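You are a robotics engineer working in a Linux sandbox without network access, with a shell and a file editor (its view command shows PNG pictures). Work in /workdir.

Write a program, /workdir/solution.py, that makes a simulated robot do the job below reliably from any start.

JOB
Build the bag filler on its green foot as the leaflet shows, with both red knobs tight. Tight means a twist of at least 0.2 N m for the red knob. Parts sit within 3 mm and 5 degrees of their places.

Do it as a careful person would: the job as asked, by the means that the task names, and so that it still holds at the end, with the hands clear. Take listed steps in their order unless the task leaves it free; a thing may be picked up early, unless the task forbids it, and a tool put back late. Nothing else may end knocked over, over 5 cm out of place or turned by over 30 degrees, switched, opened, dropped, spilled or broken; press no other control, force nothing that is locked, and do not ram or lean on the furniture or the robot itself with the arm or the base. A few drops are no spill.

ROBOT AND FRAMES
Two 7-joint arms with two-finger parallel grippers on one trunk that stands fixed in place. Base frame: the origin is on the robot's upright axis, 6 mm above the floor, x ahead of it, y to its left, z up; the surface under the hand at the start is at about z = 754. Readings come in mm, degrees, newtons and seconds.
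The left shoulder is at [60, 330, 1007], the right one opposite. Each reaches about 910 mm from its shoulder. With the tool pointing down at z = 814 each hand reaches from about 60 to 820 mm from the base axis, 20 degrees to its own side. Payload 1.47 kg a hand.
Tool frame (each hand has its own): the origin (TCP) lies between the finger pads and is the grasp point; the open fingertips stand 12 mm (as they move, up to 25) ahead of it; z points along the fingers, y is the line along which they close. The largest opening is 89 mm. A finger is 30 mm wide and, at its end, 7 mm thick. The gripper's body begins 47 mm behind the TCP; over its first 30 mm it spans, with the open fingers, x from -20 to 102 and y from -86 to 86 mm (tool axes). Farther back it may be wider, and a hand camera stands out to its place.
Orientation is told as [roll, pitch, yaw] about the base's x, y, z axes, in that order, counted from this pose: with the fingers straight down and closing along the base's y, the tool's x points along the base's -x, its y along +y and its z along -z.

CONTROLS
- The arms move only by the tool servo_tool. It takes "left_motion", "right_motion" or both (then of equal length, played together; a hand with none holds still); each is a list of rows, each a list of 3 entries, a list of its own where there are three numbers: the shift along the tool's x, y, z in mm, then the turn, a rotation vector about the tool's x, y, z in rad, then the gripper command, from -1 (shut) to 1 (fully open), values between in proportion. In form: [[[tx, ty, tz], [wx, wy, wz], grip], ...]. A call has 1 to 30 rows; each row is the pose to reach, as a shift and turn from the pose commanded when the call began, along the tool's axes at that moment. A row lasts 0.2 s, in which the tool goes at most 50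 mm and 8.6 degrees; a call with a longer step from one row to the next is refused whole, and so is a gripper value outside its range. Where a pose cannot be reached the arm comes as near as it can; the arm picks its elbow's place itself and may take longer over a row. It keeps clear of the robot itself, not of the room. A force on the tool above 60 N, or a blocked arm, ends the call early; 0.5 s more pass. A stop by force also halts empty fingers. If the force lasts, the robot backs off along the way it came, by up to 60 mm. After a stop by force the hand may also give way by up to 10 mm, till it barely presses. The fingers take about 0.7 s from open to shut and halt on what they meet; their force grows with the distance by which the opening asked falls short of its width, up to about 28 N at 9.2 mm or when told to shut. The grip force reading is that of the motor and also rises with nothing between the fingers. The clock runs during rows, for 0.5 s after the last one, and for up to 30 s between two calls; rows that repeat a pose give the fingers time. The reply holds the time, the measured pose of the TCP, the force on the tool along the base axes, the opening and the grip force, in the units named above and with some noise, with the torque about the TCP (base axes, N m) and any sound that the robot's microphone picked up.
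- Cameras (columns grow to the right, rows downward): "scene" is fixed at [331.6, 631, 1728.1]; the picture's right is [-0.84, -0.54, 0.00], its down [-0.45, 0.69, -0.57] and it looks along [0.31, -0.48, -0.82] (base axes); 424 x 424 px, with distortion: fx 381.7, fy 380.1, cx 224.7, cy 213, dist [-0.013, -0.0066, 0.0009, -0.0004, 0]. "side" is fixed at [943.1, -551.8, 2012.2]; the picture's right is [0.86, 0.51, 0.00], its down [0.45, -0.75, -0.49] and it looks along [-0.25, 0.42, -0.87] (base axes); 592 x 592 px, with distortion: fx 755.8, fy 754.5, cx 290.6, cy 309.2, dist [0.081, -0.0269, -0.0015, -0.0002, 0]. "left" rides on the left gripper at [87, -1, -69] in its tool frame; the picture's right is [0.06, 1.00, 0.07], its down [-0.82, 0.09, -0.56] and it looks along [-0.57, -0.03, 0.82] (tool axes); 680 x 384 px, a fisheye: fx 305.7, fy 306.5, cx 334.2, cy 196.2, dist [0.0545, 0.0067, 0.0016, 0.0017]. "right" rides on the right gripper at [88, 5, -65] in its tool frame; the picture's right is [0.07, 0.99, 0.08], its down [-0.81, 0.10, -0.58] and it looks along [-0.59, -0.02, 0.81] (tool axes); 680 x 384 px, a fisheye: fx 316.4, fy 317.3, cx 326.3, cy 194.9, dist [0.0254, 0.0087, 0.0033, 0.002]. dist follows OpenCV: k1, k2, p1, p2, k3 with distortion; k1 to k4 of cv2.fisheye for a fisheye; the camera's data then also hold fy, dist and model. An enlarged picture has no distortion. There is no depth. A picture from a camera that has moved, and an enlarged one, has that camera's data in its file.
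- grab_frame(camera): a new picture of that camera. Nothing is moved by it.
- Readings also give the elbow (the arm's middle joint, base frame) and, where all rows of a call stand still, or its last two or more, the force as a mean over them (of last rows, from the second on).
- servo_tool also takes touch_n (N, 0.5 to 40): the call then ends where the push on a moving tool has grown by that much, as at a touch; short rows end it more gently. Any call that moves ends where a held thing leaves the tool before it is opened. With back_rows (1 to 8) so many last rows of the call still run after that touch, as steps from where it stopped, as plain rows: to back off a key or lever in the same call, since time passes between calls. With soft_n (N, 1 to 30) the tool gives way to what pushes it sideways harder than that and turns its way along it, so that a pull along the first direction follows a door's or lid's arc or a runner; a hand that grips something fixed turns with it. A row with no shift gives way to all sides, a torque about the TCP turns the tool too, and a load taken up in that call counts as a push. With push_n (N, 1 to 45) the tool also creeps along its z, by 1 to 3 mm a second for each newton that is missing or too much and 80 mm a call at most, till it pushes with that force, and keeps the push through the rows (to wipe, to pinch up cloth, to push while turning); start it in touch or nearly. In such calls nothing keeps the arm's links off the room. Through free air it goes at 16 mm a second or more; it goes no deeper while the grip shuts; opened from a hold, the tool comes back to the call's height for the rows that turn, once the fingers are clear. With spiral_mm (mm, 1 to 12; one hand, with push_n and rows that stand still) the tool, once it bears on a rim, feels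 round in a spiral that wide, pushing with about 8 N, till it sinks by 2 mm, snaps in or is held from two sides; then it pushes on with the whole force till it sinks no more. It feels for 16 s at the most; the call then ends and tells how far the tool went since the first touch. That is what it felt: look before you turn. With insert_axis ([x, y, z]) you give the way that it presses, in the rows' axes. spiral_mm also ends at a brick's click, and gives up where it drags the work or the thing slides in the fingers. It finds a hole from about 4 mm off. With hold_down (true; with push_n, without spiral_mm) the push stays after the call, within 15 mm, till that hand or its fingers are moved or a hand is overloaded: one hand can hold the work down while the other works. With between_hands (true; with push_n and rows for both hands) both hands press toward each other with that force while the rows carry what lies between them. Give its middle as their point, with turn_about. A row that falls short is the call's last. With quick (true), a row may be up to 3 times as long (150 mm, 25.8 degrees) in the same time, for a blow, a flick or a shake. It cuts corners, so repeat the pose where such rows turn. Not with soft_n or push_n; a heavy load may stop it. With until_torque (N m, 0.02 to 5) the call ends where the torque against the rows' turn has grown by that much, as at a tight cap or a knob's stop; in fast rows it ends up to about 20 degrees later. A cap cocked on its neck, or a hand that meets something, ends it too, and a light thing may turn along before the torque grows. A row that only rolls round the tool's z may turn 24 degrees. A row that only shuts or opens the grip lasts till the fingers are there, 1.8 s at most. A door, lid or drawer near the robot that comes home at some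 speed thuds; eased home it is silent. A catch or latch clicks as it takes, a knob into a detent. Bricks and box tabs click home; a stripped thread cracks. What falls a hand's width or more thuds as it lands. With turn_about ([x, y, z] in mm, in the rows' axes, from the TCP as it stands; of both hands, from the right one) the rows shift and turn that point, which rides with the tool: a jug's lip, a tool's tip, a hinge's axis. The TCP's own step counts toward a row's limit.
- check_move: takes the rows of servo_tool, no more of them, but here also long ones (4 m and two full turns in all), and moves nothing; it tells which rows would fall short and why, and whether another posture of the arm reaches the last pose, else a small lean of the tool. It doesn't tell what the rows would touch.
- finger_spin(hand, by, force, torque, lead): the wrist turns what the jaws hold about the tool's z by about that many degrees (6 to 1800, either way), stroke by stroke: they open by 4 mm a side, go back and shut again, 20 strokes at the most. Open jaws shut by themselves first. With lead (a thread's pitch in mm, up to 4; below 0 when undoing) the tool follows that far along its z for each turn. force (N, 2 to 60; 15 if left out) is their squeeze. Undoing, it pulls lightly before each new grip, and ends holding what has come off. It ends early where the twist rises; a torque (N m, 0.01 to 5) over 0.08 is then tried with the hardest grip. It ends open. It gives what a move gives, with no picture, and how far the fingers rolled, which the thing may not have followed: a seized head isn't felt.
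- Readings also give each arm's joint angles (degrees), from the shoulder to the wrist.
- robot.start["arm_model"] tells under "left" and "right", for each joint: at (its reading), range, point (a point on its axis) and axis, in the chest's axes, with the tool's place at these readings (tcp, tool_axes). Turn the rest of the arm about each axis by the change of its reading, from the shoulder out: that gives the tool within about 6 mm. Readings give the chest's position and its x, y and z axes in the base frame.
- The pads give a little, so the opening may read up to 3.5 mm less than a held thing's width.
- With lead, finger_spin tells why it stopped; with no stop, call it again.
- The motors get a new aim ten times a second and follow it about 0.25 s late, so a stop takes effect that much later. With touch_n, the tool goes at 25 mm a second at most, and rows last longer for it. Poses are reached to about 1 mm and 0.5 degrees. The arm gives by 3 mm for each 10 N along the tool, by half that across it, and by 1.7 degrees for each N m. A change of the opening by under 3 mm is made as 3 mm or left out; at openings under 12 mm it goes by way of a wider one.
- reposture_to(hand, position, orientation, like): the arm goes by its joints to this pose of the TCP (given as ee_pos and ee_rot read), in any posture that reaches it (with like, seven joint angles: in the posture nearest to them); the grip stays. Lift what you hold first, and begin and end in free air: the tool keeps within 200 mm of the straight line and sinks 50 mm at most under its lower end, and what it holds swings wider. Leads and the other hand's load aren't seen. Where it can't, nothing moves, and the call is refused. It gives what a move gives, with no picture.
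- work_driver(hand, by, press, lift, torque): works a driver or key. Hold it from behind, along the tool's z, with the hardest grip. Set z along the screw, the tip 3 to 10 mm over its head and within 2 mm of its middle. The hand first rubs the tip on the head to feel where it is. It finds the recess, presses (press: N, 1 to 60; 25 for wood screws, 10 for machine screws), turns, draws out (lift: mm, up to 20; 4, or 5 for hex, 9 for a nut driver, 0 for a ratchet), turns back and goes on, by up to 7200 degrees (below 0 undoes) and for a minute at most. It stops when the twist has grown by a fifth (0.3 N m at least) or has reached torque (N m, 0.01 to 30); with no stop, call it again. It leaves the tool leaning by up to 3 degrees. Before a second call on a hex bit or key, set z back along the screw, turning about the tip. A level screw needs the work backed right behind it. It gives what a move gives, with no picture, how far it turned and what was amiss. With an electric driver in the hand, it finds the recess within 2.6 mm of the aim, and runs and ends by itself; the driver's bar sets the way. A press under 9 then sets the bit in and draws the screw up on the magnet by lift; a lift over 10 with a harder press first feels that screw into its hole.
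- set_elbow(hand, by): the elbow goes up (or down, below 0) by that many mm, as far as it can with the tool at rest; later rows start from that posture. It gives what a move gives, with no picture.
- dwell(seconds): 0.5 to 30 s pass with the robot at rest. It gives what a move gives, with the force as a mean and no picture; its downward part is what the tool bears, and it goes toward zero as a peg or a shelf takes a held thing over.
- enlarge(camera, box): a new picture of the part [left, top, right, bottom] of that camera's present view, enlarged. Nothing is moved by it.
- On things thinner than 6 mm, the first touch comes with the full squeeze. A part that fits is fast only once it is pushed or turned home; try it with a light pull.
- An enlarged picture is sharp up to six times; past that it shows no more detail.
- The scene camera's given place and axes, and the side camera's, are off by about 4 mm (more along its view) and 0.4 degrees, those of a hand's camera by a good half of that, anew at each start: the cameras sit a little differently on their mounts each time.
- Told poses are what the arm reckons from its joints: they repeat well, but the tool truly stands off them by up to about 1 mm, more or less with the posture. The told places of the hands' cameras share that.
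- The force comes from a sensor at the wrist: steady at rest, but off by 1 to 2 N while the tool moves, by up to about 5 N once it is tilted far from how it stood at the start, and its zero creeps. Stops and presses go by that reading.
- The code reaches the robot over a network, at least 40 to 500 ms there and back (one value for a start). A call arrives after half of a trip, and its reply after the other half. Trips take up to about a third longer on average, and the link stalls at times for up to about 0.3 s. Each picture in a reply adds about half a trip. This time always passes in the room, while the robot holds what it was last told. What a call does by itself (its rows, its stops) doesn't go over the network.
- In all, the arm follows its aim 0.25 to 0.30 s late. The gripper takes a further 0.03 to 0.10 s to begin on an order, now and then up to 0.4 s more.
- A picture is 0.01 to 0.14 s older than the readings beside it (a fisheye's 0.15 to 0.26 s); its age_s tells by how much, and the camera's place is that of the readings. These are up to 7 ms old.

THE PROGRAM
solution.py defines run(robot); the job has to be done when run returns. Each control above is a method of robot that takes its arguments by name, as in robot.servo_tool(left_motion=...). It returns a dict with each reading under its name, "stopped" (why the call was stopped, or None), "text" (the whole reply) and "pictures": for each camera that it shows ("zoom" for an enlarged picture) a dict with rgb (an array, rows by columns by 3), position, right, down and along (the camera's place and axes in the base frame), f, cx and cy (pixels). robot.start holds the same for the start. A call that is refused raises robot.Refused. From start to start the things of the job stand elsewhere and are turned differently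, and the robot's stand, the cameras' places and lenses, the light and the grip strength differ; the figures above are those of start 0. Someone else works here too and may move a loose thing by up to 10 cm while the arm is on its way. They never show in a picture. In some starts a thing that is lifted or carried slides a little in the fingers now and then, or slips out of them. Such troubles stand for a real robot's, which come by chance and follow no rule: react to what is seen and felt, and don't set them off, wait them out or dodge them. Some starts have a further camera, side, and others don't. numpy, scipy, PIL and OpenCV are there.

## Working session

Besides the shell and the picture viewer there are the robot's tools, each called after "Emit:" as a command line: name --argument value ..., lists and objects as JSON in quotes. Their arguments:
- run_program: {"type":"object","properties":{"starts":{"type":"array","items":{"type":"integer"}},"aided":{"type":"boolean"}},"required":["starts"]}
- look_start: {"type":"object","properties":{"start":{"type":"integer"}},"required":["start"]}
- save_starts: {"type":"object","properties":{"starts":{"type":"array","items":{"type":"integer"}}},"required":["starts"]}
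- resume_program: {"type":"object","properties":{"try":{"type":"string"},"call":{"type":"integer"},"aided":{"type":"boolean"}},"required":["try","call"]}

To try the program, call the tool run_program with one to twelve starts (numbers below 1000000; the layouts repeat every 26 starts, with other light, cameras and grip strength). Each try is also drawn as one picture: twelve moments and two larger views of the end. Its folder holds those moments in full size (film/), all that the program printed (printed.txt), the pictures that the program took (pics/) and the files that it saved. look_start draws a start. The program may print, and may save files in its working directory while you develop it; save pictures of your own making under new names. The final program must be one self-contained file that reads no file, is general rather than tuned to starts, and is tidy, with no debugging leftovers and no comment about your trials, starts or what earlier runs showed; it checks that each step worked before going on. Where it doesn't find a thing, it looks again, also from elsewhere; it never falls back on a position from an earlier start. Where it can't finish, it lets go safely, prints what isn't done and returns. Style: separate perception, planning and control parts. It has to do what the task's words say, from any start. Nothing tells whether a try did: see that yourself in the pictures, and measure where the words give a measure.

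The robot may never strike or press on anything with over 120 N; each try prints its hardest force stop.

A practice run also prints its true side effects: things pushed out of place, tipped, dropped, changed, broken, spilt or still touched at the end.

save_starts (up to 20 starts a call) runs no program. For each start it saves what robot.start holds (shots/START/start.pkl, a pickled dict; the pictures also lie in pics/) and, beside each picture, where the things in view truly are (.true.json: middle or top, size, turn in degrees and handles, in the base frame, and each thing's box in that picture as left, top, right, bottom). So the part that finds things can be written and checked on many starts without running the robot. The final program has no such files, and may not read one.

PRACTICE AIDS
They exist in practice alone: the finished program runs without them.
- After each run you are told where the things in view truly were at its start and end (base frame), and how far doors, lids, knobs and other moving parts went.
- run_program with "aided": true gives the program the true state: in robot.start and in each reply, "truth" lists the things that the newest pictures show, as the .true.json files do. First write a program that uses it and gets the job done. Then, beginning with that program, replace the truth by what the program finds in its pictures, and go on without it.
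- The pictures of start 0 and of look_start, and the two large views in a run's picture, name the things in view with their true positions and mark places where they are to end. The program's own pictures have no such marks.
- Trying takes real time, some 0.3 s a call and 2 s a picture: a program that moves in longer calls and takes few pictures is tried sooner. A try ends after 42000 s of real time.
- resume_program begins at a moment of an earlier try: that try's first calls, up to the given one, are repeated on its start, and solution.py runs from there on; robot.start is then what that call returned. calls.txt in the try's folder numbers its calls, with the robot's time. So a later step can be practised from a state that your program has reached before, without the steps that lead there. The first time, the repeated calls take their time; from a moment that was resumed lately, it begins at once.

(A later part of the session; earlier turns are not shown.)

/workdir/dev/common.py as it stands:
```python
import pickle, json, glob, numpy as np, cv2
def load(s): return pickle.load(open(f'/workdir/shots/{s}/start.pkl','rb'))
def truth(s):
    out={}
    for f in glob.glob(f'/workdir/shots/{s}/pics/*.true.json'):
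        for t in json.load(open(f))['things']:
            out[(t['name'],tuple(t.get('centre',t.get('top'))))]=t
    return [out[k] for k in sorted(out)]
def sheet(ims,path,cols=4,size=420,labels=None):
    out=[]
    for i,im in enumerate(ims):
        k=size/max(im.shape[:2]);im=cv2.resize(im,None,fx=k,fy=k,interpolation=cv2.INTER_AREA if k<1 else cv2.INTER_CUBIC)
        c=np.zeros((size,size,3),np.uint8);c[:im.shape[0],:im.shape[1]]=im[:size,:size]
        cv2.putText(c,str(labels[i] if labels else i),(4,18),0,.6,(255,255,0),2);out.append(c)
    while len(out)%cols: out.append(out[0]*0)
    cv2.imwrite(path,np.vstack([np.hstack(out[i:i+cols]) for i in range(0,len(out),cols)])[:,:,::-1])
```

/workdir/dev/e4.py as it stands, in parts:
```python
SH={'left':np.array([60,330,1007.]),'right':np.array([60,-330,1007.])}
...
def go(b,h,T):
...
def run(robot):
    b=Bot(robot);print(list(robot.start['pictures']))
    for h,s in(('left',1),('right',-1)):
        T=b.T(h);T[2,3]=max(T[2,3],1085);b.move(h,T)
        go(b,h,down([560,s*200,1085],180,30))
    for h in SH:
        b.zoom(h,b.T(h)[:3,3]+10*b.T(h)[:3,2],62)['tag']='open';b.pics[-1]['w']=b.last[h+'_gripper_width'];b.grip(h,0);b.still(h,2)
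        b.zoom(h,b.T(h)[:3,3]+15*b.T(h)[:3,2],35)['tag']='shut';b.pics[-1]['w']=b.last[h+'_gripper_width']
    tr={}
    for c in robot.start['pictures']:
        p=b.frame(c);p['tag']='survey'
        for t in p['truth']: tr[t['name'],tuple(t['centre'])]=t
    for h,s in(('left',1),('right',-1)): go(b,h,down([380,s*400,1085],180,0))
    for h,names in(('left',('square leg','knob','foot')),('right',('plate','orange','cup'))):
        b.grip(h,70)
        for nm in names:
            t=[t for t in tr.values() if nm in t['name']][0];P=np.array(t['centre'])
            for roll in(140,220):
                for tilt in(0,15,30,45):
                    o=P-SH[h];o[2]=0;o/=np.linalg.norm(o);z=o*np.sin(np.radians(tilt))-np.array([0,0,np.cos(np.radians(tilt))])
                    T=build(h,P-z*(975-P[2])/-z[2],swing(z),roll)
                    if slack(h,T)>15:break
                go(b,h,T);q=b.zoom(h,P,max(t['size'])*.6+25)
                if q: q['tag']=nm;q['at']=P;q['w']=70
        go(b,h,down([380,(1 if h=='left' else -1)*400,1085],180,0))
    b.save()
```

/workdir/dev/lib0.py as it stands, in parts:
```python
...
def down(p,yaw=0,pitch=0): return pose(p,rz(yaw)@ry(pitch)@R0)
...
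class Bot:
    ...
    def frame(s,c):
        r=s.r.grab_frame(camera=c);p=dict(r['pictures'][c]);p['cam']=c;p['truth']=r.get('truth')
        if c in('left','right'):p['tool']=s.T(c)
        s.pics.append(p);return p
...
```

```bash
cd /workdir/dev; python3 -c "
from common import *
rows=[]
for s in (26,32,34,42,51):
    P=pickle.load(open(f'../runs/007_start{s}/pics.pkl','rb'))
    S={p['cam']:p for p in P if p.get('tag')=='survey'}
    f=[p for p in P if p.get('tag')==('open' if s!=51 else 'shut')][s%3%2]
    rows.append(np.hstack([S['left']['rgb'],S['right']['rgb'],cv2.resize(f['rgb'],(384,384),interpolation=cv2.INTER_AREA)]))
cv2.imwrite('z.jpg',np.vstack(rows)[:,:,::-1])
"; grep -A1 "^go" ../runs/007_start32/log.txt | cut -c1-130 | sed -n 1,40p | cut -c1-110 | paste - - | sed 's/F \[.*roll/ roll/'
```

```text
go 8.4 [560.4, 200.2, 1085.3] [-0.2, 29.9, 179.9]  roll 199 [-11.3, -15.1, 26.1, 122.8, -2.0, 41.9, 16.8] [35.2, 301.1, 1302.0] [ 560.  200. 1085.]
go 17.2 [560.7, -200.1, 1085.1] [0.1, 30.0, -180.0]  roll 161 [12.9, -13.4, 4.1, 122.6, -11.3, 42.4, 23.5] [42.9, -329.9, 1304.0] [ 560. -200. 1085.]
go 30.1 [380.1, 400.3, 1084.1] [0.2, 0.4, -180.0]  roll 168 [-16.1, -29.5, 2.6, 125.2, 1.6, 83.9, -14.0] [-34.0, 300.0, 1288.2] [ 380.  400. 1085.]
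go 34.0 [379.5, -400.6, 1084.1] [-0.4, 0.0, 179.8]  roll 192 [8.5, -30.6, -15.6, 124.8, -7.5, 84.9, -4.2] [-41.9, -359.0, 1285.0] [ 380. -400. 1085.]
go 39.1 [654.7, 457.0, 974.1] [0.2, -0.5, 151.9]  roll 140 [-13.9, 27.9, 2.6, 78.1, -1.4, 74.5, -39.3] [239.1, 372.1, 1241.2] [655. 457. 975.]
go 42.8 [654.9, 456.8, 974.9] [0.3, 0.0, -127.9]  roll 220 [-5.0, 27.6, -9.5, 79.0, 4.8, 73.6, 37.2] [240.1, 355.0, 1242.9] [655. 457. 975.]
go 46.6 [590.1, 465.9, 974.8] [-0.1, 0.0, 154.5]  roll 140 [-13.7, 14.5, -0.7, 97.4, 0.1, 68.0, -40.0] [181.1, 360.0, 1277.1] [590. 466. 975.]
go 50.0 [590.1, 466.3, 975.0] [0.1, 0.1, -125.8]  roll 220 [-6.7, 14.6, -8.7, 97.4, 2.4, 68.0, 38.1] [182.0, 351.8, 1277.0] [590. 466. 975.]
go 54.6 [703.0, 230.7, 973.9] [0.0, -0.4, 131.6]  roll 140 [2.5, 39.4, 11.0, 60.5, -7.3, 81.0, -36.2] [285.0, 310.0, 1201.0] [703. 231. 975.]
go 58.2 [703.4, 231.7, 975.1] [0.2, 0.0, -149.1]  roll 220 [9.8, 38.6, -2.0, 61.1, 1.4, 80.2, 38.9] [281.0, 293.9, 1202.9] [703. 231. 975.]
go 62.6 [379.6, 398.6, 1085.6] [0.1, 0.3, -180.0]  roll 168 [-2.1, -29.8, -7.5, 125.0, -3.6, 84.4, -8.2] [-40.9, 333.0, 1287.2] [ 380.  400. 1085.]
go 70.3 [663.2, -49.9, 973.6] [-9.6, 11.7, 164.3]  roll 140 [24.7, 27.1, 0.3, 84.1, -0.5, 53.7, 40.0] [223.8, -253.9, 1244.0] [665. -50. 975.]
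go 73.9 [664.4, -49.9, 975.3] [9.6, 11.4, -114.5]  roll 220 [14.4, 28.1, 13.6, 83.1, -7.9, 54.8, -35.2] [234.1, -271.9, 1240.8] [665. -50. 975.]
go 78.1 [740.2, -14.5, 974.7] [-20.0, 22.5, 161.0]  roll 140 [25.8, 36.2, -1.3, 76.6, 1.0, 37.5, 39.3] [254.1, -237.0, 1212.1] [740. -15. 975.]
go 81.7 [739.8, -14.6, 975.1] [20.3, 22.8, -111.0]  roll 220 [14.5, 36.7, 14.4, 77.0, -12.9, 37.4, -33.0] [266.0, -263.0, 1211.9] [740. -15. 975.]
go 85.9 [755.7, -91.7, 975.0] [-10.1, 11.4, 157.9]  roll 140 [19.6, 45.9, -1.4, 53.6, 1.5, 65.4, 39.3] [293.2, -248.8, 1172.9] [756. -91. 975.]
go 89.6 [756.6, -90.8, 975.2] [10.0, 11.2, -120.3]  roll 220 [13.7, 47.0, 10.9, 52.1, -9.4, 66.6, -36.0] [300.0, -261.1, 1168.9] [756. -91. 975.]
go 94.2 [380.3, -401.5, 1085.7] [-0.1, -0.2, -179.7]  roll 192 [-10.1, -28.8, -1.9, 124.4, -0.8, 84.6, -12.0] [-33.9, -315.2, 1288.9] [ 380. -400. 1085.]
```

View /workdir/dev/z.jpg

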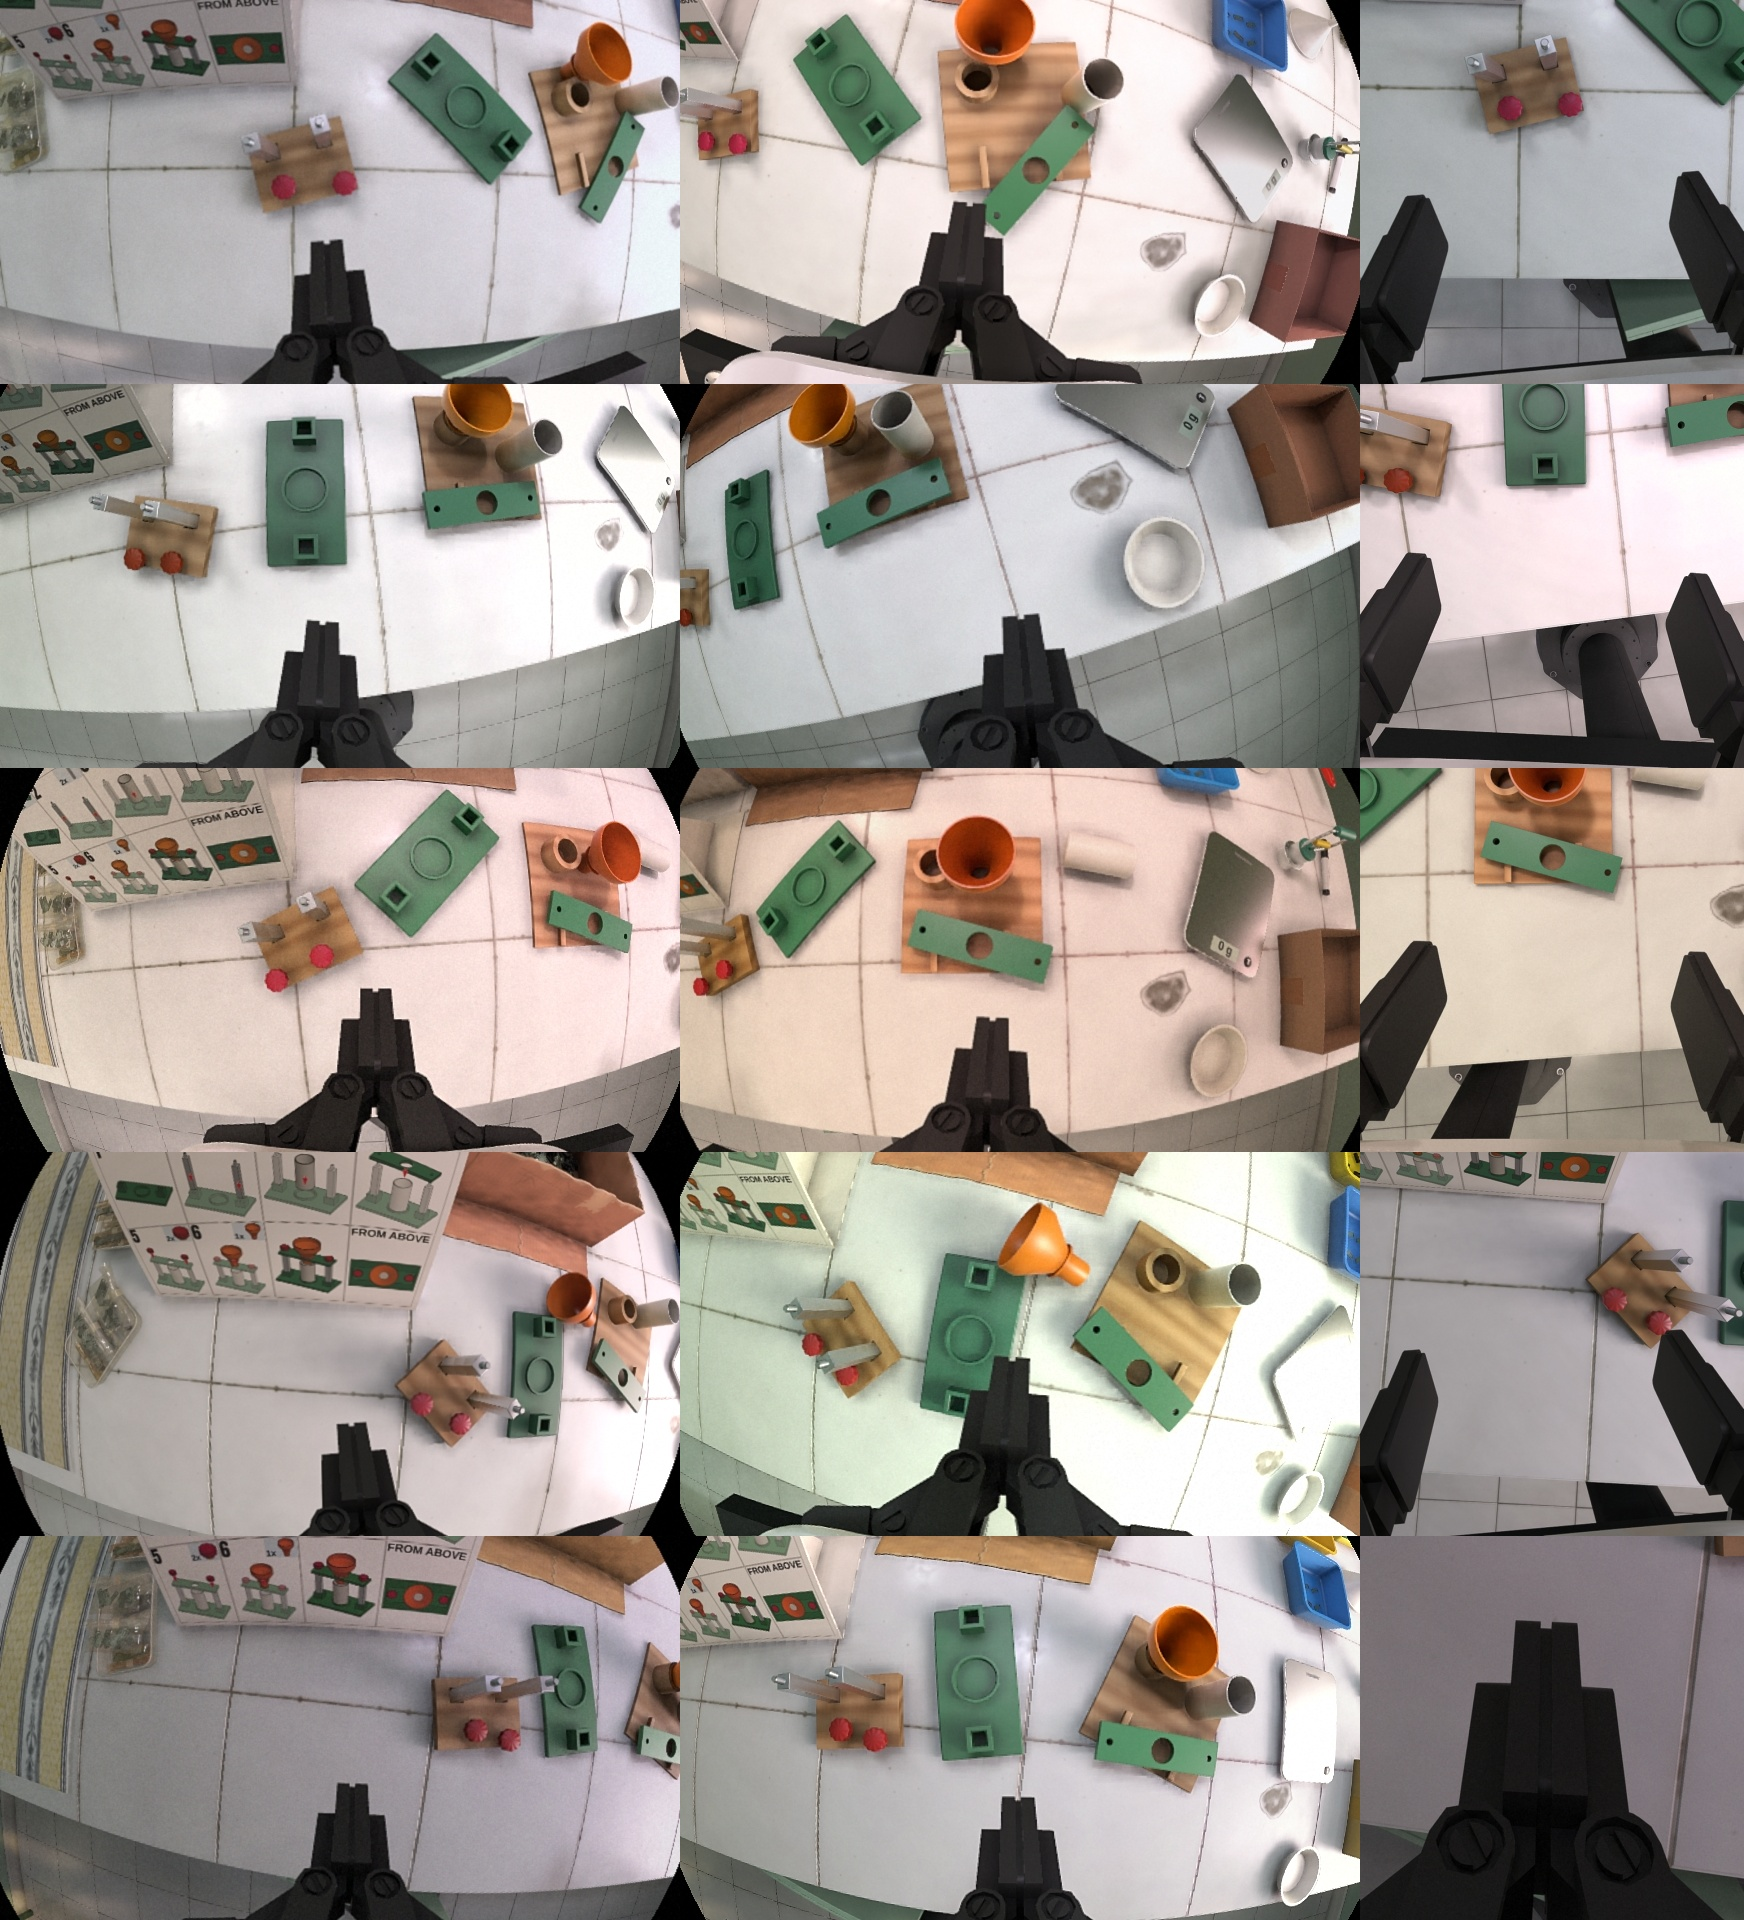

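```bash
cd /workdir; python3 - <<'E'
s=open('dev/e4.py').read()
s=s.replace("""    for h,s in(('left',1),('right',-1)): go(b,h,down([380,s*400,1085],180,0))
    for h,names""","""    y0=[t for t in tr.values() if 'foot' in t['name']][0]['centre'][1]
    for h,s in sorted((('left',1),('right',-1)),key=lambda a:-a[1]*y0):
        al=b.cam[h]['along'];go(b,h,down([600,y0+s*190,1090],180,30+10-np.degrees(np.arctan2(al[0],-al[2]))))
    for c in SH:
        p=b.frame(c);p['tag']='survey2'
        for t in p['truth']: tr[t['name'],tuple(t['centre'])]=t
    for h,s in(('left',1),('right',-1)): go(b,h,down([380,s*400,1085],180,0))
    for h,names""")
open('dev/e4.py','w').write(s)
E
cat dev/lib0.py dev/e4.py > solution.py
```

```text
(no output)
```

Emit:
run_program --starts '[53,55,56,57,59,61,62,63,67,69,74,76]' --aided true

```text
start 53: the program ran to its end; ended at 95 s after 56 calls; force stops 0; side effects: none; picture: runs/008_start53/film.png
truly, at the start (base frame, mm): green filler foot middle [698.0, 53.0, 784.0], turned -178.0 degrees; square leg middle [649.0, 239.0, 842.0], turned 97.0 degrees; square leg middle [658.0, 169.0, 842.0], turned 101.0 degrees; white bag cup middle [733.0, -330.0, 823.0], turned -114.0 degrees; green bridge plate middle [627.0, -237.0, 788.0], turned -117.0 degrees; orange hopper middle [758.0, -217.0, 825.0], turned 134.0 degrees; red knob middle [594.0, 245.0, 796.0], turned 35.0 degrees; red knob middle [602.0, 153.0, 796.0], turned 92.0 degrees; leg block middle [629.0, 201.0, 775.0], turned -83.0 degrees
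truly, at the end (base frame, mm): green filler foot middle [698.0, 53.0, 784.0], turned -178.0 degrees; square leg middle [649.0, 239.0, 842.0], turned 97.0 degrees; square leg middle [658.0, 169.0, 842.0], turned 101.0 degrees; white bag cup middle [733.0, -330.0, 823.0], turned -114.0 degrees; green bridge plate middle [627.0, -237.0, 788.0], turned -117.0 degrees; orange hopper middle [758.0, -217.0, 825.0], turned 134.0 degrees; red knob middle [594.0, 245.0, 796.0], turned 35.0 degrees; red knob middle [602.0, 153.0, 796.0], turned 92.0 degrees; white counting dish middle [405.0, -514.0, 781.0], turned -107.0 degrees; kitchen scale tare button middle [544.0, -574.0, 784.0], slid to -0.0 (shut 0.0, open 2.0); kitchen scale middle [645.0, -556.0, 774.0], turned -113.0 degrees; leg block middle [629.0, 201.0, 775.0], turned -83.0 degrees
truly, parts that move: kitchen scale tare button slides from 0 (shut) to 2 (open) mm: -0 at the start, -0 to -0 on the way, -0 at the end; carton flap turns from 0 (shut) to 80 (open) degrees: -0.1 at the start, -0.1 to -0.1 on the way, -0.1 at the end

start 55: the program ran to its end; ended at 101 s after 57 calls; force stops 0; side effects: none; picture: runs/008_start55/film.png
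truly, at the start (base frame, mm): green filler foot middle [698.0, -44.0, 769.0], turned 124.0 degrees; square leg middle [617.0, 237.0, 827.0], turned 116.0 degrees; square leg middle [645.0, 173.0, 827.0], turned -68.0 degrees; white bag cup middle [750.0, -352.0, 808.0], turned -158.0 degrees; green bridge plate middle [670.0, -287.0, 773.0], turned 76.0 degrees; orange hopper middle [774.0, -258.0, 810.0], turned -6.0 degrees; red knob middle [586.0, 212.0, 781.0], turned 118.0 degrees; red knob middle [588.0, 160.0, 781.0], turned -178.0 degrees; leg block middle [608.0, 195.0, 760.0], turned -66.0 degrees
truly, at the end (base frame, mm): green filler foot middle [698.0, -44.0, 769.0], turned 124.0 degrees; square leg middle [617.0, 237.0, 827.0], turned 116.0 degrees; square leg middle [645.0, 173.0, 827.0], turned -68.0 degrees; white bag cup middle [750.0, -352.0, 808.0], turned -158.0 degrees; green bridge plate middle [670.0, -287.0, 773.0], turned 76.0 degrees; orange hopper middle [774.0, -258.0, 810.0], turned -6.0 degrees; red knob middle [586.0, 212.0, 781.0], turned 118.0 degrees; red knob middle [588.0, 160.0, 781.0], turned -178.0 degrees; leg block middle [608.0, 195.0, 760.0], turned -66.0 degrees; bag filler leaflet middle [757.0, 432.0, 883.0], turned -81.0 degrees
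truly, parts that move: carton flap turns from 0 (shut) to 80 (open) degrees: -0.1 at the start, -0.1 to -0.1 on the way, -0.1 at the end

start 56: the program ran to its end; ended at 99 s after 56 calls; force stops 0; side effects: none; picture: runs/008_start56/film.png
truly, at the start (base frame, mm): green filler foot middle [713.0, 45.0, 779.0], turned -66.0 degrees; square leg middle [597.0, 251.0, 837.0], turned -67.0 degrees; square leg middle [620.0, 185.0, 837.0], turned 110.0 degrees; white bag cup middle [828.0, -273.0, 818.0], turned -27.0 degrees; green bridge plate middle [662.0, -305.0, 783.0], turned -68.0 degrees; orange hopper middle [750.0, -192.0, 820.0], turned -147.0 degrees; red knob middle [562.0, 220.0, 791.0], turned -56.0 degrees; red knob middle [580.0, 175.0, 791.0], turned -51.0 degrees; white counting dish middle [555.0, -626.0, 776.0], turned -66.0 degrees; leg block middle [585.0, 210.0, 770.0], turned -70.0 degrees; kitchen scale tare button middle [706.0, -619.0, 779.0], slid to -0.0 (shut 0.0, open 2.0)
truly, at the end (base frame, mm): green filler foot middle [713.0, 45.0, 779.0], turned -66.0 degrees; square leg middle [597.0, 251.0, 837.0], turned -67.0 degrees; square leg middle [620.0, 185.0, 837.0], turned 110.0 degrees; white bag cup middle [828.0, -273.0, 818.0], turned -27.0 degrees; green bridge plate middle [662.0, -305.0, 783.0], turned -68.0 degrees; orange hopper middle [750.0, -192.0, 820.0], turned -147.0 degrees; red knob middle [562.0, 220.0, 791.0], turned -56.0 degrees; red knob middle [580.0, 175.0, 791.0], turned -51.0 degrees; leg block middle [585.0, 210.0, 770.0], turned -70.0 degrees; bag filler leaflet middle [722.0, 482.0, 893.0], turned -78.0 degrees; white counting dish middle [555.0, -626.0,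 776.0], turned -66.0 degrees
truly, parts that move: kitchen scale tare button slides from 0 (shut) to 2 (open) mm: -0 at the start, -0 to -0 on the way, -0 at the end; carton flap turns from 0 (shut) to 80 (open) degrees: -0.1 at the start, -0.1 to -0.1 on the way, -0.1 at the end

start 57: the program ran to its end; ended at 116 s after 56 calls; force stops 0; side effects: none; picture: runs/008_start57/film.png
truly, at the start (base frame, mm): green filler foot middle [558.0, -157.0, 769.0], turned -6.0 degrees; square leg middle [534.0, 96.0, 827.0], turned -57.0 degrees; square leg middle [569.0, 35.0, 827.0], turned -57.0 degrees; white bag cup middle [669.0, -434.0, 808.0], turned 2.0 degrees; green bridge plate middle [549.0, -365.0, 771.0], turned 150.0 degrees; orange hopper middle [651.0, -314.0, 810.0], turned 74.0 degrees; red knob middle [486.0, 59.0, 781.0], turned -85.0 degrees; red knob middle [530.0, -11.0, 781.0], turned 27.0 degrees; leg block middle [530.0, 54.0, 760.0], turned -61.0 degrees; bag filler leaflet middle [725.0, 324.0, 883.0], turned -90.0 degrees; hopper board middle [613.0, -368.0, 773.0], turned -82.0 degrees
truly, at the end (base frame, mm): green filler foot middle [558.0, -157.0, 769.0], turned -6.0 degrees; square leg middle [534.0, 96.0, 827.0], turned -57.0 degrees; square leg middle [569.0, 35.0, 827.0], turned -57.0 degrees; white bag cup middle [669.0, -434.0, 808.0], turned 2.0 degrees; green bridge plate middle [549.0, -365.0, 771.0], turned 150.0 degrees; orange hopper middle [651.0, -314.0, 810.0], turned 74.0 degrees; red knob middle [486.0, 59.0, 781.0], turned -85.0 degrees; red knob middle [530.0, -11.0, 781.0], turned 27.0 degrees; hopper board middle [613.0, -368.0, 773.0], turned -82.0 degrees; amber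 tab packet middle [533.0, 610.0, 760.0], turned 117.0 degrees; bag filler leaflet middle [725.0, 324.0, 883.0], turned -90.0 degrees; clear tab packet middle [557.0, 645.0, 783.0], turned -72.0 degrees; kitchen scale tare button middle [515.0, -669.0, 770.0], slid to -0.0 (shut 0.0, open 2.0); white counting dish middle [338.0, -706.0, 766.0], turned -149.0 degrees
truly, parts that move: carton flap turns from 0 (shut) to 80 (open) degrees: -0.1 at the start, -0.1 to -0.1 on the way, -0.1 at the end; kitchen scale tare button slides from 0 (shut) to 2 (open) mm: -0 at the start, -0 to -0 on the way, -0 at the end

start 59: the program ran to its end; ended at 94 s after 56 calls; force stops 0; side effects: none; picture: runs/008_start59/film.png
truly, at the start (base frame, mm): green filler foot middle [641.0, -95.0, 779.0], turned 25.0 degrees; square leg middle [581.0, 99.0, 837.0], turned 95.0 degrees; square leg middle [584.0, 29.0, 837.0], turned 177.0 degrees; white bag cup middle [715.0, -458.0, 810.0], turned 64.0 degrees; green bridge plate middle [550.0, -374.0, 781.0], turned -67.0 degrees; orange hopper middle [649.0, -363.0, 820.0], turned 27.0 degrees; red knob middle [538.0, 79.0, 791.0], turned 91.0 degrees; red knob middle [546.0, 7.0, 791.0], turned 113.0 degrees; leg block middle [557.0, 63.0, 771.0], turned -87.0 degrees; hopper board middle [594.0, -400.0, 784.0], turned -103.0 degrees
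truly, at the end (base frame, mm): green filler foot middle [641.0, -95.0, 779.0], turned 25.0 degrees; square leg middle [581.0, 99.0, 837.0], turned 95.0 degrees; square leg middle [584.0, 29.0, 837.0], turned 177.0 degrees; white bag cup middle [715.0, -458.0, 810.0], turned 64.0 degrees; green bridge plate middle [550.0, -374.0, 781.0], turned -67.0 degrees; orange hopper middle [649.0, -363.0, 820.0], turned 27.0 degrees; red knob middle [538.0, 79.0, 791.0], turned 91.0 degrees; red knob middle [546.0, 7.0, 791.0], turned 113.0 degrees; hopper board middle [594.0, -400.0, 784.0], turned -103.0 degrees; amber tab packet middle [588.0, 621.0, 770.0], turned 89.0 degrees; bag filler leaflet middle [748.0, 324.0, 893.0], turned -91.0 degrees; white counting dish middle [334.0, -712.0, 777.0], turned -99.0 degrees
truly, parts that move: carton flap turns from 0 (shut) to 80 (open) degrees: -0.1 at the start, -0.1 to -0.1 on the way, -0.1 at the end

start 61: the program ran to its end; ended at 97 s after 55 calls; force stops 0; side effects: none; picture: runs/008_start61/film.png
truly, at the start (base frame, mm): green filler foot middle [663.0, 85.0, 772.0], turned -15.0 degrees; square leg middle [533.0, 289.0, 828.0], turned -68.0 degrees; square leg middle [556.0, 223.0, 828.0], turned -157.0 degrees; white bag cup middle [625.0, -248.0, 809.0], turned -45.0 degrees; green bridge plate middle [532.0, -172.0, 775.0], turned -124.0 degrees; orange hopper middle [661.0, -133.0, 811.0], turned 71.0 degrees; red knob middle [498.0, 251.0, 782.0], turned -161.0 degrees; red knob middle [507.0, 186.0, 782.0], turned -26.0 degrees; leg block middle [521.0, 248.0, 762.0], turned -71.0 degrees; bag filler leaflet middle [665.0, 542.0, 884.0], turned -81.0 degrees;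 hopper board middle [612.0, -177.0, 775.0], turned -95.0 degrees
truly, at the end (base frame, mm): green filler foot middle [663.0, 85.0, 772.0], turned -15.0 degrees; square leg middle [533.0, 289.0, 828.0], turned -68.0 degrees; square leg middle [556.0, 223.0, 828.0], turned -157.0 degrees; white bag cup middle [625.0, -248.0, 809.0], turned -45.0 degrees; green bridge plate middle [532.0, -172.0, 775.0], turned -124.0 degrees; orange hopper middle [661.0, -133.0, 811.0], turned 71.0 degrees; red knob middle [498.0, 251.0, 782.0], turned -161.0 degrees; red knob middle [507.0, 186.0, 782.0], turned -26.0 degrees; white counting dish middle [419.0, -528.0, 768.0], turned -71.0 degrees; leg block middle [521.0, 248.0, 762.0], turned -71.0 degrees; bag filler leaflet middle [665.0, 542.0, 884.0], turned -81.0 degrees
truly, parts that move: carton flap turns from 0 (shut) to 80 (open) degrees: -0.2 at the start, -0.2 to -0.2 on the way, -0.2 at the end; kitchen scale tare button slides from 0 (shut) to 2 (open) mm: -0 at the start, -0 to -0 on the way, -0 at the end

start 62: the program ran to its end; ended at 90 s after 56 calls; force stops 0; side effects: none; picture: runs/008_start62/film.png
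truly, at the start (base frame, mm): green filler foot middle [683.0, 29.0, 776.0], turned -15.0 degrees; square leg middle [643.0, 258.0, 835.0], turned -8.0 degrees; square leg middle [634.0, 189.0, 835.0], turned -103.0 degrees; white bag cup middle [740.0, -337.0, 784.0], turned 86.0 degrees; green bridge plate middle [515.0, -241.0, 781.0], turned -97.0 degrees; orange hopper middle [672.0, -250.0, 814.0], turned 172.0 degrees; red knob middle [603.0, 245.0, 788.0], turned 51.0 degrees; red knob middle [575.0, 186.0, 788.0], turned 113.0 degrees; leg block middle [614.0, 226.0, 768.0], turned -98.0 degrees; hopper board middle [585.0, -250.0, 781.0], turned -97.0 degrees; bag filler leaflet middle [867.0, 382.0, 891.0], turned -106.0 degrees
truly, at the end (base frame, mm): green filler foot middle [683.0, 29.0, 776.0], turned -15.0 degrees; square leg middle [643.0, 258.0, 835.0], turned -8.0 degrees; square leg middle [634.0, 189.0, 835.0], turned -103.0 degrees; white bag cup middle [740.0, -337.0, 784.0], turned 86.0 degrees; green bridge plate middle [515.0, -241.0, 781.0], turned -97.0 degrees; orange hopper middle [672.0, -250.0, 814.0], turned 172.0 degrees; red knob middle [603.0, 245.0, 788.0], turned 51.0 degrees; red knob middle [575.0, 186.0, 788.0], turned 113.0 degrees; white counting dish middle [247.0, -604.0, 774.0], turned -136.0 degrees; hopper board middle [585.0, -250.0, 781.0], turned -97.0 degrees; leg block middle [614.0, 226.0, 768.0], turned -98.0 degrees; kitchen scale middle [537.0, -671.0, 767.0], turned -56.0 degrees
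truly, parts that move: carton flap turns from 0 (shut) to 80 (open) degrees: -0.1 at the start, -0.1 to -0.1 on the way, -0.1 at the end

start 63: the program ran to its end; ended at 99 s after 57 calls; force stops 0; side effects: none; picture: runs/008_start63/film.png
truly, at the start (base frame, mm): green filler foot middle [714.0, -115.0, 778.0], turned 31.0 degrees; square leg middle [741.0, 129.0, 837.0], turned 97.0 degrees; square leg middle [749.0, 60.0, 837.0], turned -168.0 degrees; white bag cup middle [734.0, -440.0, 817.0], turned 55.0 degrees; green bridge plate middle [585.0, -332.0, 783.0], turned -103.0 degrees; orange hopper middle [762.0, -316.0, 816.0], turned 47.0 degrees; red knob middle [699.0, 140.0, 790.0], turned -87.0 degrees; red knob middle [685.0, 51.0, 790.0], turned 69.0 degrees; hopper board middle [653.0, -347.0, 783.0], turned -103.0 degrees
truly, at the end (base frame, mm): green filler foot middle [714.0, -115.0, 778.0], turned 31.0 degrees; square leg middle [741.0, 129.0, 837.0], turned 97.0 degrees; square leg middle [749.0, 60.0, 837.0], turned -168.0 degrees; white bag cup middle [734.0, -440.0, 817.0], turned 55.0 degrees; green bridge plate middle [585.0, -332.0, 783.0], turned -103.0 degrees; orange hopper middle [762.0, -316.0, 816.0], turned 47.0 degrees; red knob middle [699.0, 140.0, 790.0], turned -87.0 degrees; red knob middle [685.0, 51.0, 790.0], turned 69.0 degrees; white counting dish middle [345.0, -664.0, 776.0], turned -113.0 degrees; hopper board middle [653.0, -347.0, 783.0], turned -103.0 degrees
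truly, parts that move: carton flap turns from 0 (shut) to 80 (open) degrees: -0.1 at the start, -0.1 to -0.1 on the way, -0.1 at the end

start 67: the program ran to its end; ended at 109 s after 56 calls; force stops 0; side effects: none; picture: runs/008_start67/film.png
truly, at the start (base frame, mm): green filler foot middle [662.0, 52.0, 783.0], turned -22.0 degrees; square leg middle [597.0, 274.0, 841.0], turned 6.0 degrees; square leg middle [602.0, 204.0, 841.0], turned -87.0 degrees; white bag cup middle [776.0, -245.0, 822.0], turned -69.0 degrees; green bridge plate middle [704.0, -209.0, 787.0], turned -115.0 degrees; orange hopper middle [866.0, -141.0, 821.0], turned 180.0 degrees; red knob middle [550.0, 251.0, 795.0], turned 5.0 degrees; red knob middle [549.0, 188.0, 795.0], turned -49.0 degrees; leg block middle [574.0, 237.0, 774.0], turned -86.0 degrees; bag filler leaflet middle [709.0, 508.0, 897.0], turned -75.0 degrees
truly, at the end (base frame, mm): green filler foot middle [662.0, 52.0, 783.0], turned -22.0 degrees; square leg middle [597.0, 274.0, 841.0], turned 6.0 degrees; square leg middle [602.0, 204.0, 841.0], turned -87.0 degrees; white bag cup middle [776.0, -245.0, 822.0], turned -69.0 degrees; green bridge plate middle [704.0, -209.0, 787.0], turned -115.0 degrees; orange hopper middle [866.0, -141.0, 821.0], turned 180.0 degrees; red knob middle [550.0, 251.0, 795.0], turned 5.0 degrees; red knob middle [549.0, 188.0, 795.0], turned -49.0 degrees; leg block middle [574.0, 237.0, 774.0], turned -86.0 degrees; bag filler leaflet middle [709.0, 508.0, 897.0], turned -75.0 degrees
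truly, parts that move: carton flap turns from 0 (shut) to 80 (open) degrees: -0.1 at the start, -0.1 to -0.1 on the way, -0.1 at the end; kitchen scale tare button slides from 0 (shut) to 2 (open) mm: -0 at the start, -0 to -0 on the way, -0 at the end

start 69: the program ran to its end; ended at 95 s after 55 calls; force stops 0; side effects: none; picture: runs/008_start69/film.png
truly, at the start (base frame, mm): green filler foot middle [678.0, 6.0, 782.0], turned 22.0 degrees; square leg middle [655.0, 177.0, 840.0], turned 75.0 degrees; square leg middle [637.0, 110.0, 840.0], turned 81.0 degrees; white bag cup middle [701.0, -367.0, 821.0], turned 172.0 degrees; green bridge plate middle [635.0, -197.0, 785.0], turned -64.0 degrees; orange hopper middle [762.0, -285.0, 820.0], turned -22.0 degrees; red knob middle [589.0, 192.0, 794.0], turned 37.0 degrees; red knob middle [597.0, 108.0, 794.0], turned -2.0 degrees; leg block middle [622.0, 150.0, 774.0], turned -105.0 degrees
truly, at the end (base frame, mm): green filler foot middle [678.0, 6.0, 782.0], turned 22.0 degrees; square leg middle [655.0, 177.0, 840.0], turned 75.0 degrees; square leg middle [637.0, 110.0, 840.0], turned 81.0 degrees; white bag cup middle [701.0, -367.0, 821.0], turned 172.0 degrees; green bridge plate middle [635.0, -197.0, 785.0], turned -64.0 degrees; orange hopper middle [762.0, -285.0, 820.0], turned -22.0 degrees; red knob middle [589.0, 192.0, 794.0], turned 37.0 degrees; red knob middle [597.0, 108.0, 794.0], turned -2.0 degrees; white counting dish middle [392.0, -702.0, 780.0], turned -137.0 degrees; kitchen scale tare button middle [539.0, -692.0, 783.0], slid to -0.0 (shut 0.0, open 2.0)
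truly, parts that move: kitchen scale tare button slides from 0 (shut) to 2 (open) mm: -0 at the start, -0 to -0 on the way, -0 at the end; carton flap turns from 0 (shut) to 80 (open) degrees: -0.1 at the start, -0.1 to -0.1 on the way, -0.1 at the end

start 74: the program ran to its end; ended at 93 s after 58 calls; force stops 0; side effects: none; picture: runs/008_start74/film.png
truly, at the start (base frame, mm): green filler foot middle [716.0, 77.0, 778.0], turned -143.0 degrees; square leg middle [668.0, 313.0, 836.0], turned 3.0 degrees; square leg middle [678.0, 244.0, 836.0], turned 3.0 degrees; white bag cup middle [879.0, -228.0, 817.0], turned 158.0 degrees; green bridge plate middle [722.0, -205.0, 782.0], turned -70.0 degrees; orange hopper middle [827.0, -73.0, 817.0], turned -135.0 degrees; red knob middle [608.0, 322.0, 790.0], turned 158.0 degrees; red knob middle [611.0, 239.0, 790.0], turned -156.0 degrees; leg block middle [648.0, 275.0, 769.0], turned -82.0 degrees; hopper board middle [788.0, -181.0, 782.0], turned -70.0 degrees
truly, at the end (base frame, mm): green filler foot middle [716.0, 77.0, 778.0], turned -143.0 degrees; square leg middle [668.0, 313.0, 836.0], turned 3.0 degrees; square leg middle [678.0, 244.0, 836.0], turned 3.0 degrees; white bag cup middle [879.0, -228.0, 817.0], turned 158.0 degrees; green bridge plate middle [722.0, -205.0, 782.0], turned -70.0 degrees; orange hopper middle [827.0, -73.0, 817.0], turned -135.0 degrees; red knob middle [608.0, 322.0, 790.0], turned 158.0 degrees; red knob middle [611.0, 239.0, 790.0], turned -156.0 degrees; leg block middle [648.0, 275.0, 769.0], turned -82.0 degrees
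truly, parts that move: carton flap turns from 0 (shut) to 80 (open) degrees: -0.1 at the start, -0.1 to -0.1 on the way, -0.1 at the end

start 76: the program ran to its end; ended at 99 s after 56 calls; force stops 0; side effects: none; picture: runs/008_start76/film.png
truly, at the start (base frame, mm): green filler foot middle [661.0, 110.0, 780.0], turned 36.0 degrees; square leg middle [636.0, 327.0, 838.0], turned -170.0 degrees; square leg middle [644.0, 258.0, 838.0], turned 100.0 degrees; white bag cup middle [879.0, -176.0, 811.0], turned 118.0 degrees; green bridge plate middle [668.0, -164.0, 780.0], turned -41.0 degrees; orange hopper middle [798.0, -23.0, 794.0], turned 9.0 degrees; red knob middle [575.0, 328.0, 792.0], turned -71.0 degrees; red knob middle [585.0, 278.0, 792.0], turned -97.0 degrees; leg block middle [615.0, 290.0, 772.0], turned -84.0 degrees
truly, at the end (base frame, mm): green filler foot middle [661.0, 110.0, 780.0], turned 36.0 degrees; square leg middle [636.0, 327.0, 838.0], turned -170.0 degrees; square leg middle [644.0, 258.0, 838.0], turned 100.0 degrees; white bag cup middle [879.0, -176.0, 811.0], turned 118.0 degrees; green bridge plate middle [668.0, -164.0, 780.0], turned -41.0 degrees; orange hopper middle [798.0, -23.0, 794.0], turned 9.0 degrees; red knob middle [575.0, 328.0, 792.0], turned -71.0 degrees; red knob middle [585.0, 278.0, 792.0], turned -97.0 degrees; white counting dish middle [588.0, -532.0, 778.0], turned -61.0 degrees; leg block middle [615.0, 290.0, 772.0], turned -84.0 degrees; bag filler leaflet middle [727.0, 532.0, 894.0], turned -74.0 degrees
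truly, parts that move: carton flap turns from 0 (shut) to 80 (open) degrees: -0.1 at the start, -0.1 to -0.1 on the way, -0.1 at the end
```

```bash
cd /workdir; for d in runs/008*/; do head -1 $d/log.txt | cut -c1-80; done | sort | uniq -c; grep -i -E "stop|short|refus" runs/008*/log.txt | cut -c1-250 | head
```

```text
     12 ['scene', 'right', 'left', 'side']
```

```bash
cd /workdir/dev; python3 -c "
from common import *
P=pickle.load(open('../runs/005_start13/pics.pkl','rb'))
Z=[p['rgb'] for p in P if 'box' in p]
ims=[Z[i] for i in (0,2,4,5,6,10)]
for r in ('007_start34','008_start62'):
    ims+=[p['rgb'] for p in pickle.load(open(f'../runs/{r}/pics.pkl','rb')) if p.get('tag')=='cup']
sheet(ims,'z.jpg',5,330)
"
```

```text
(no output)
```

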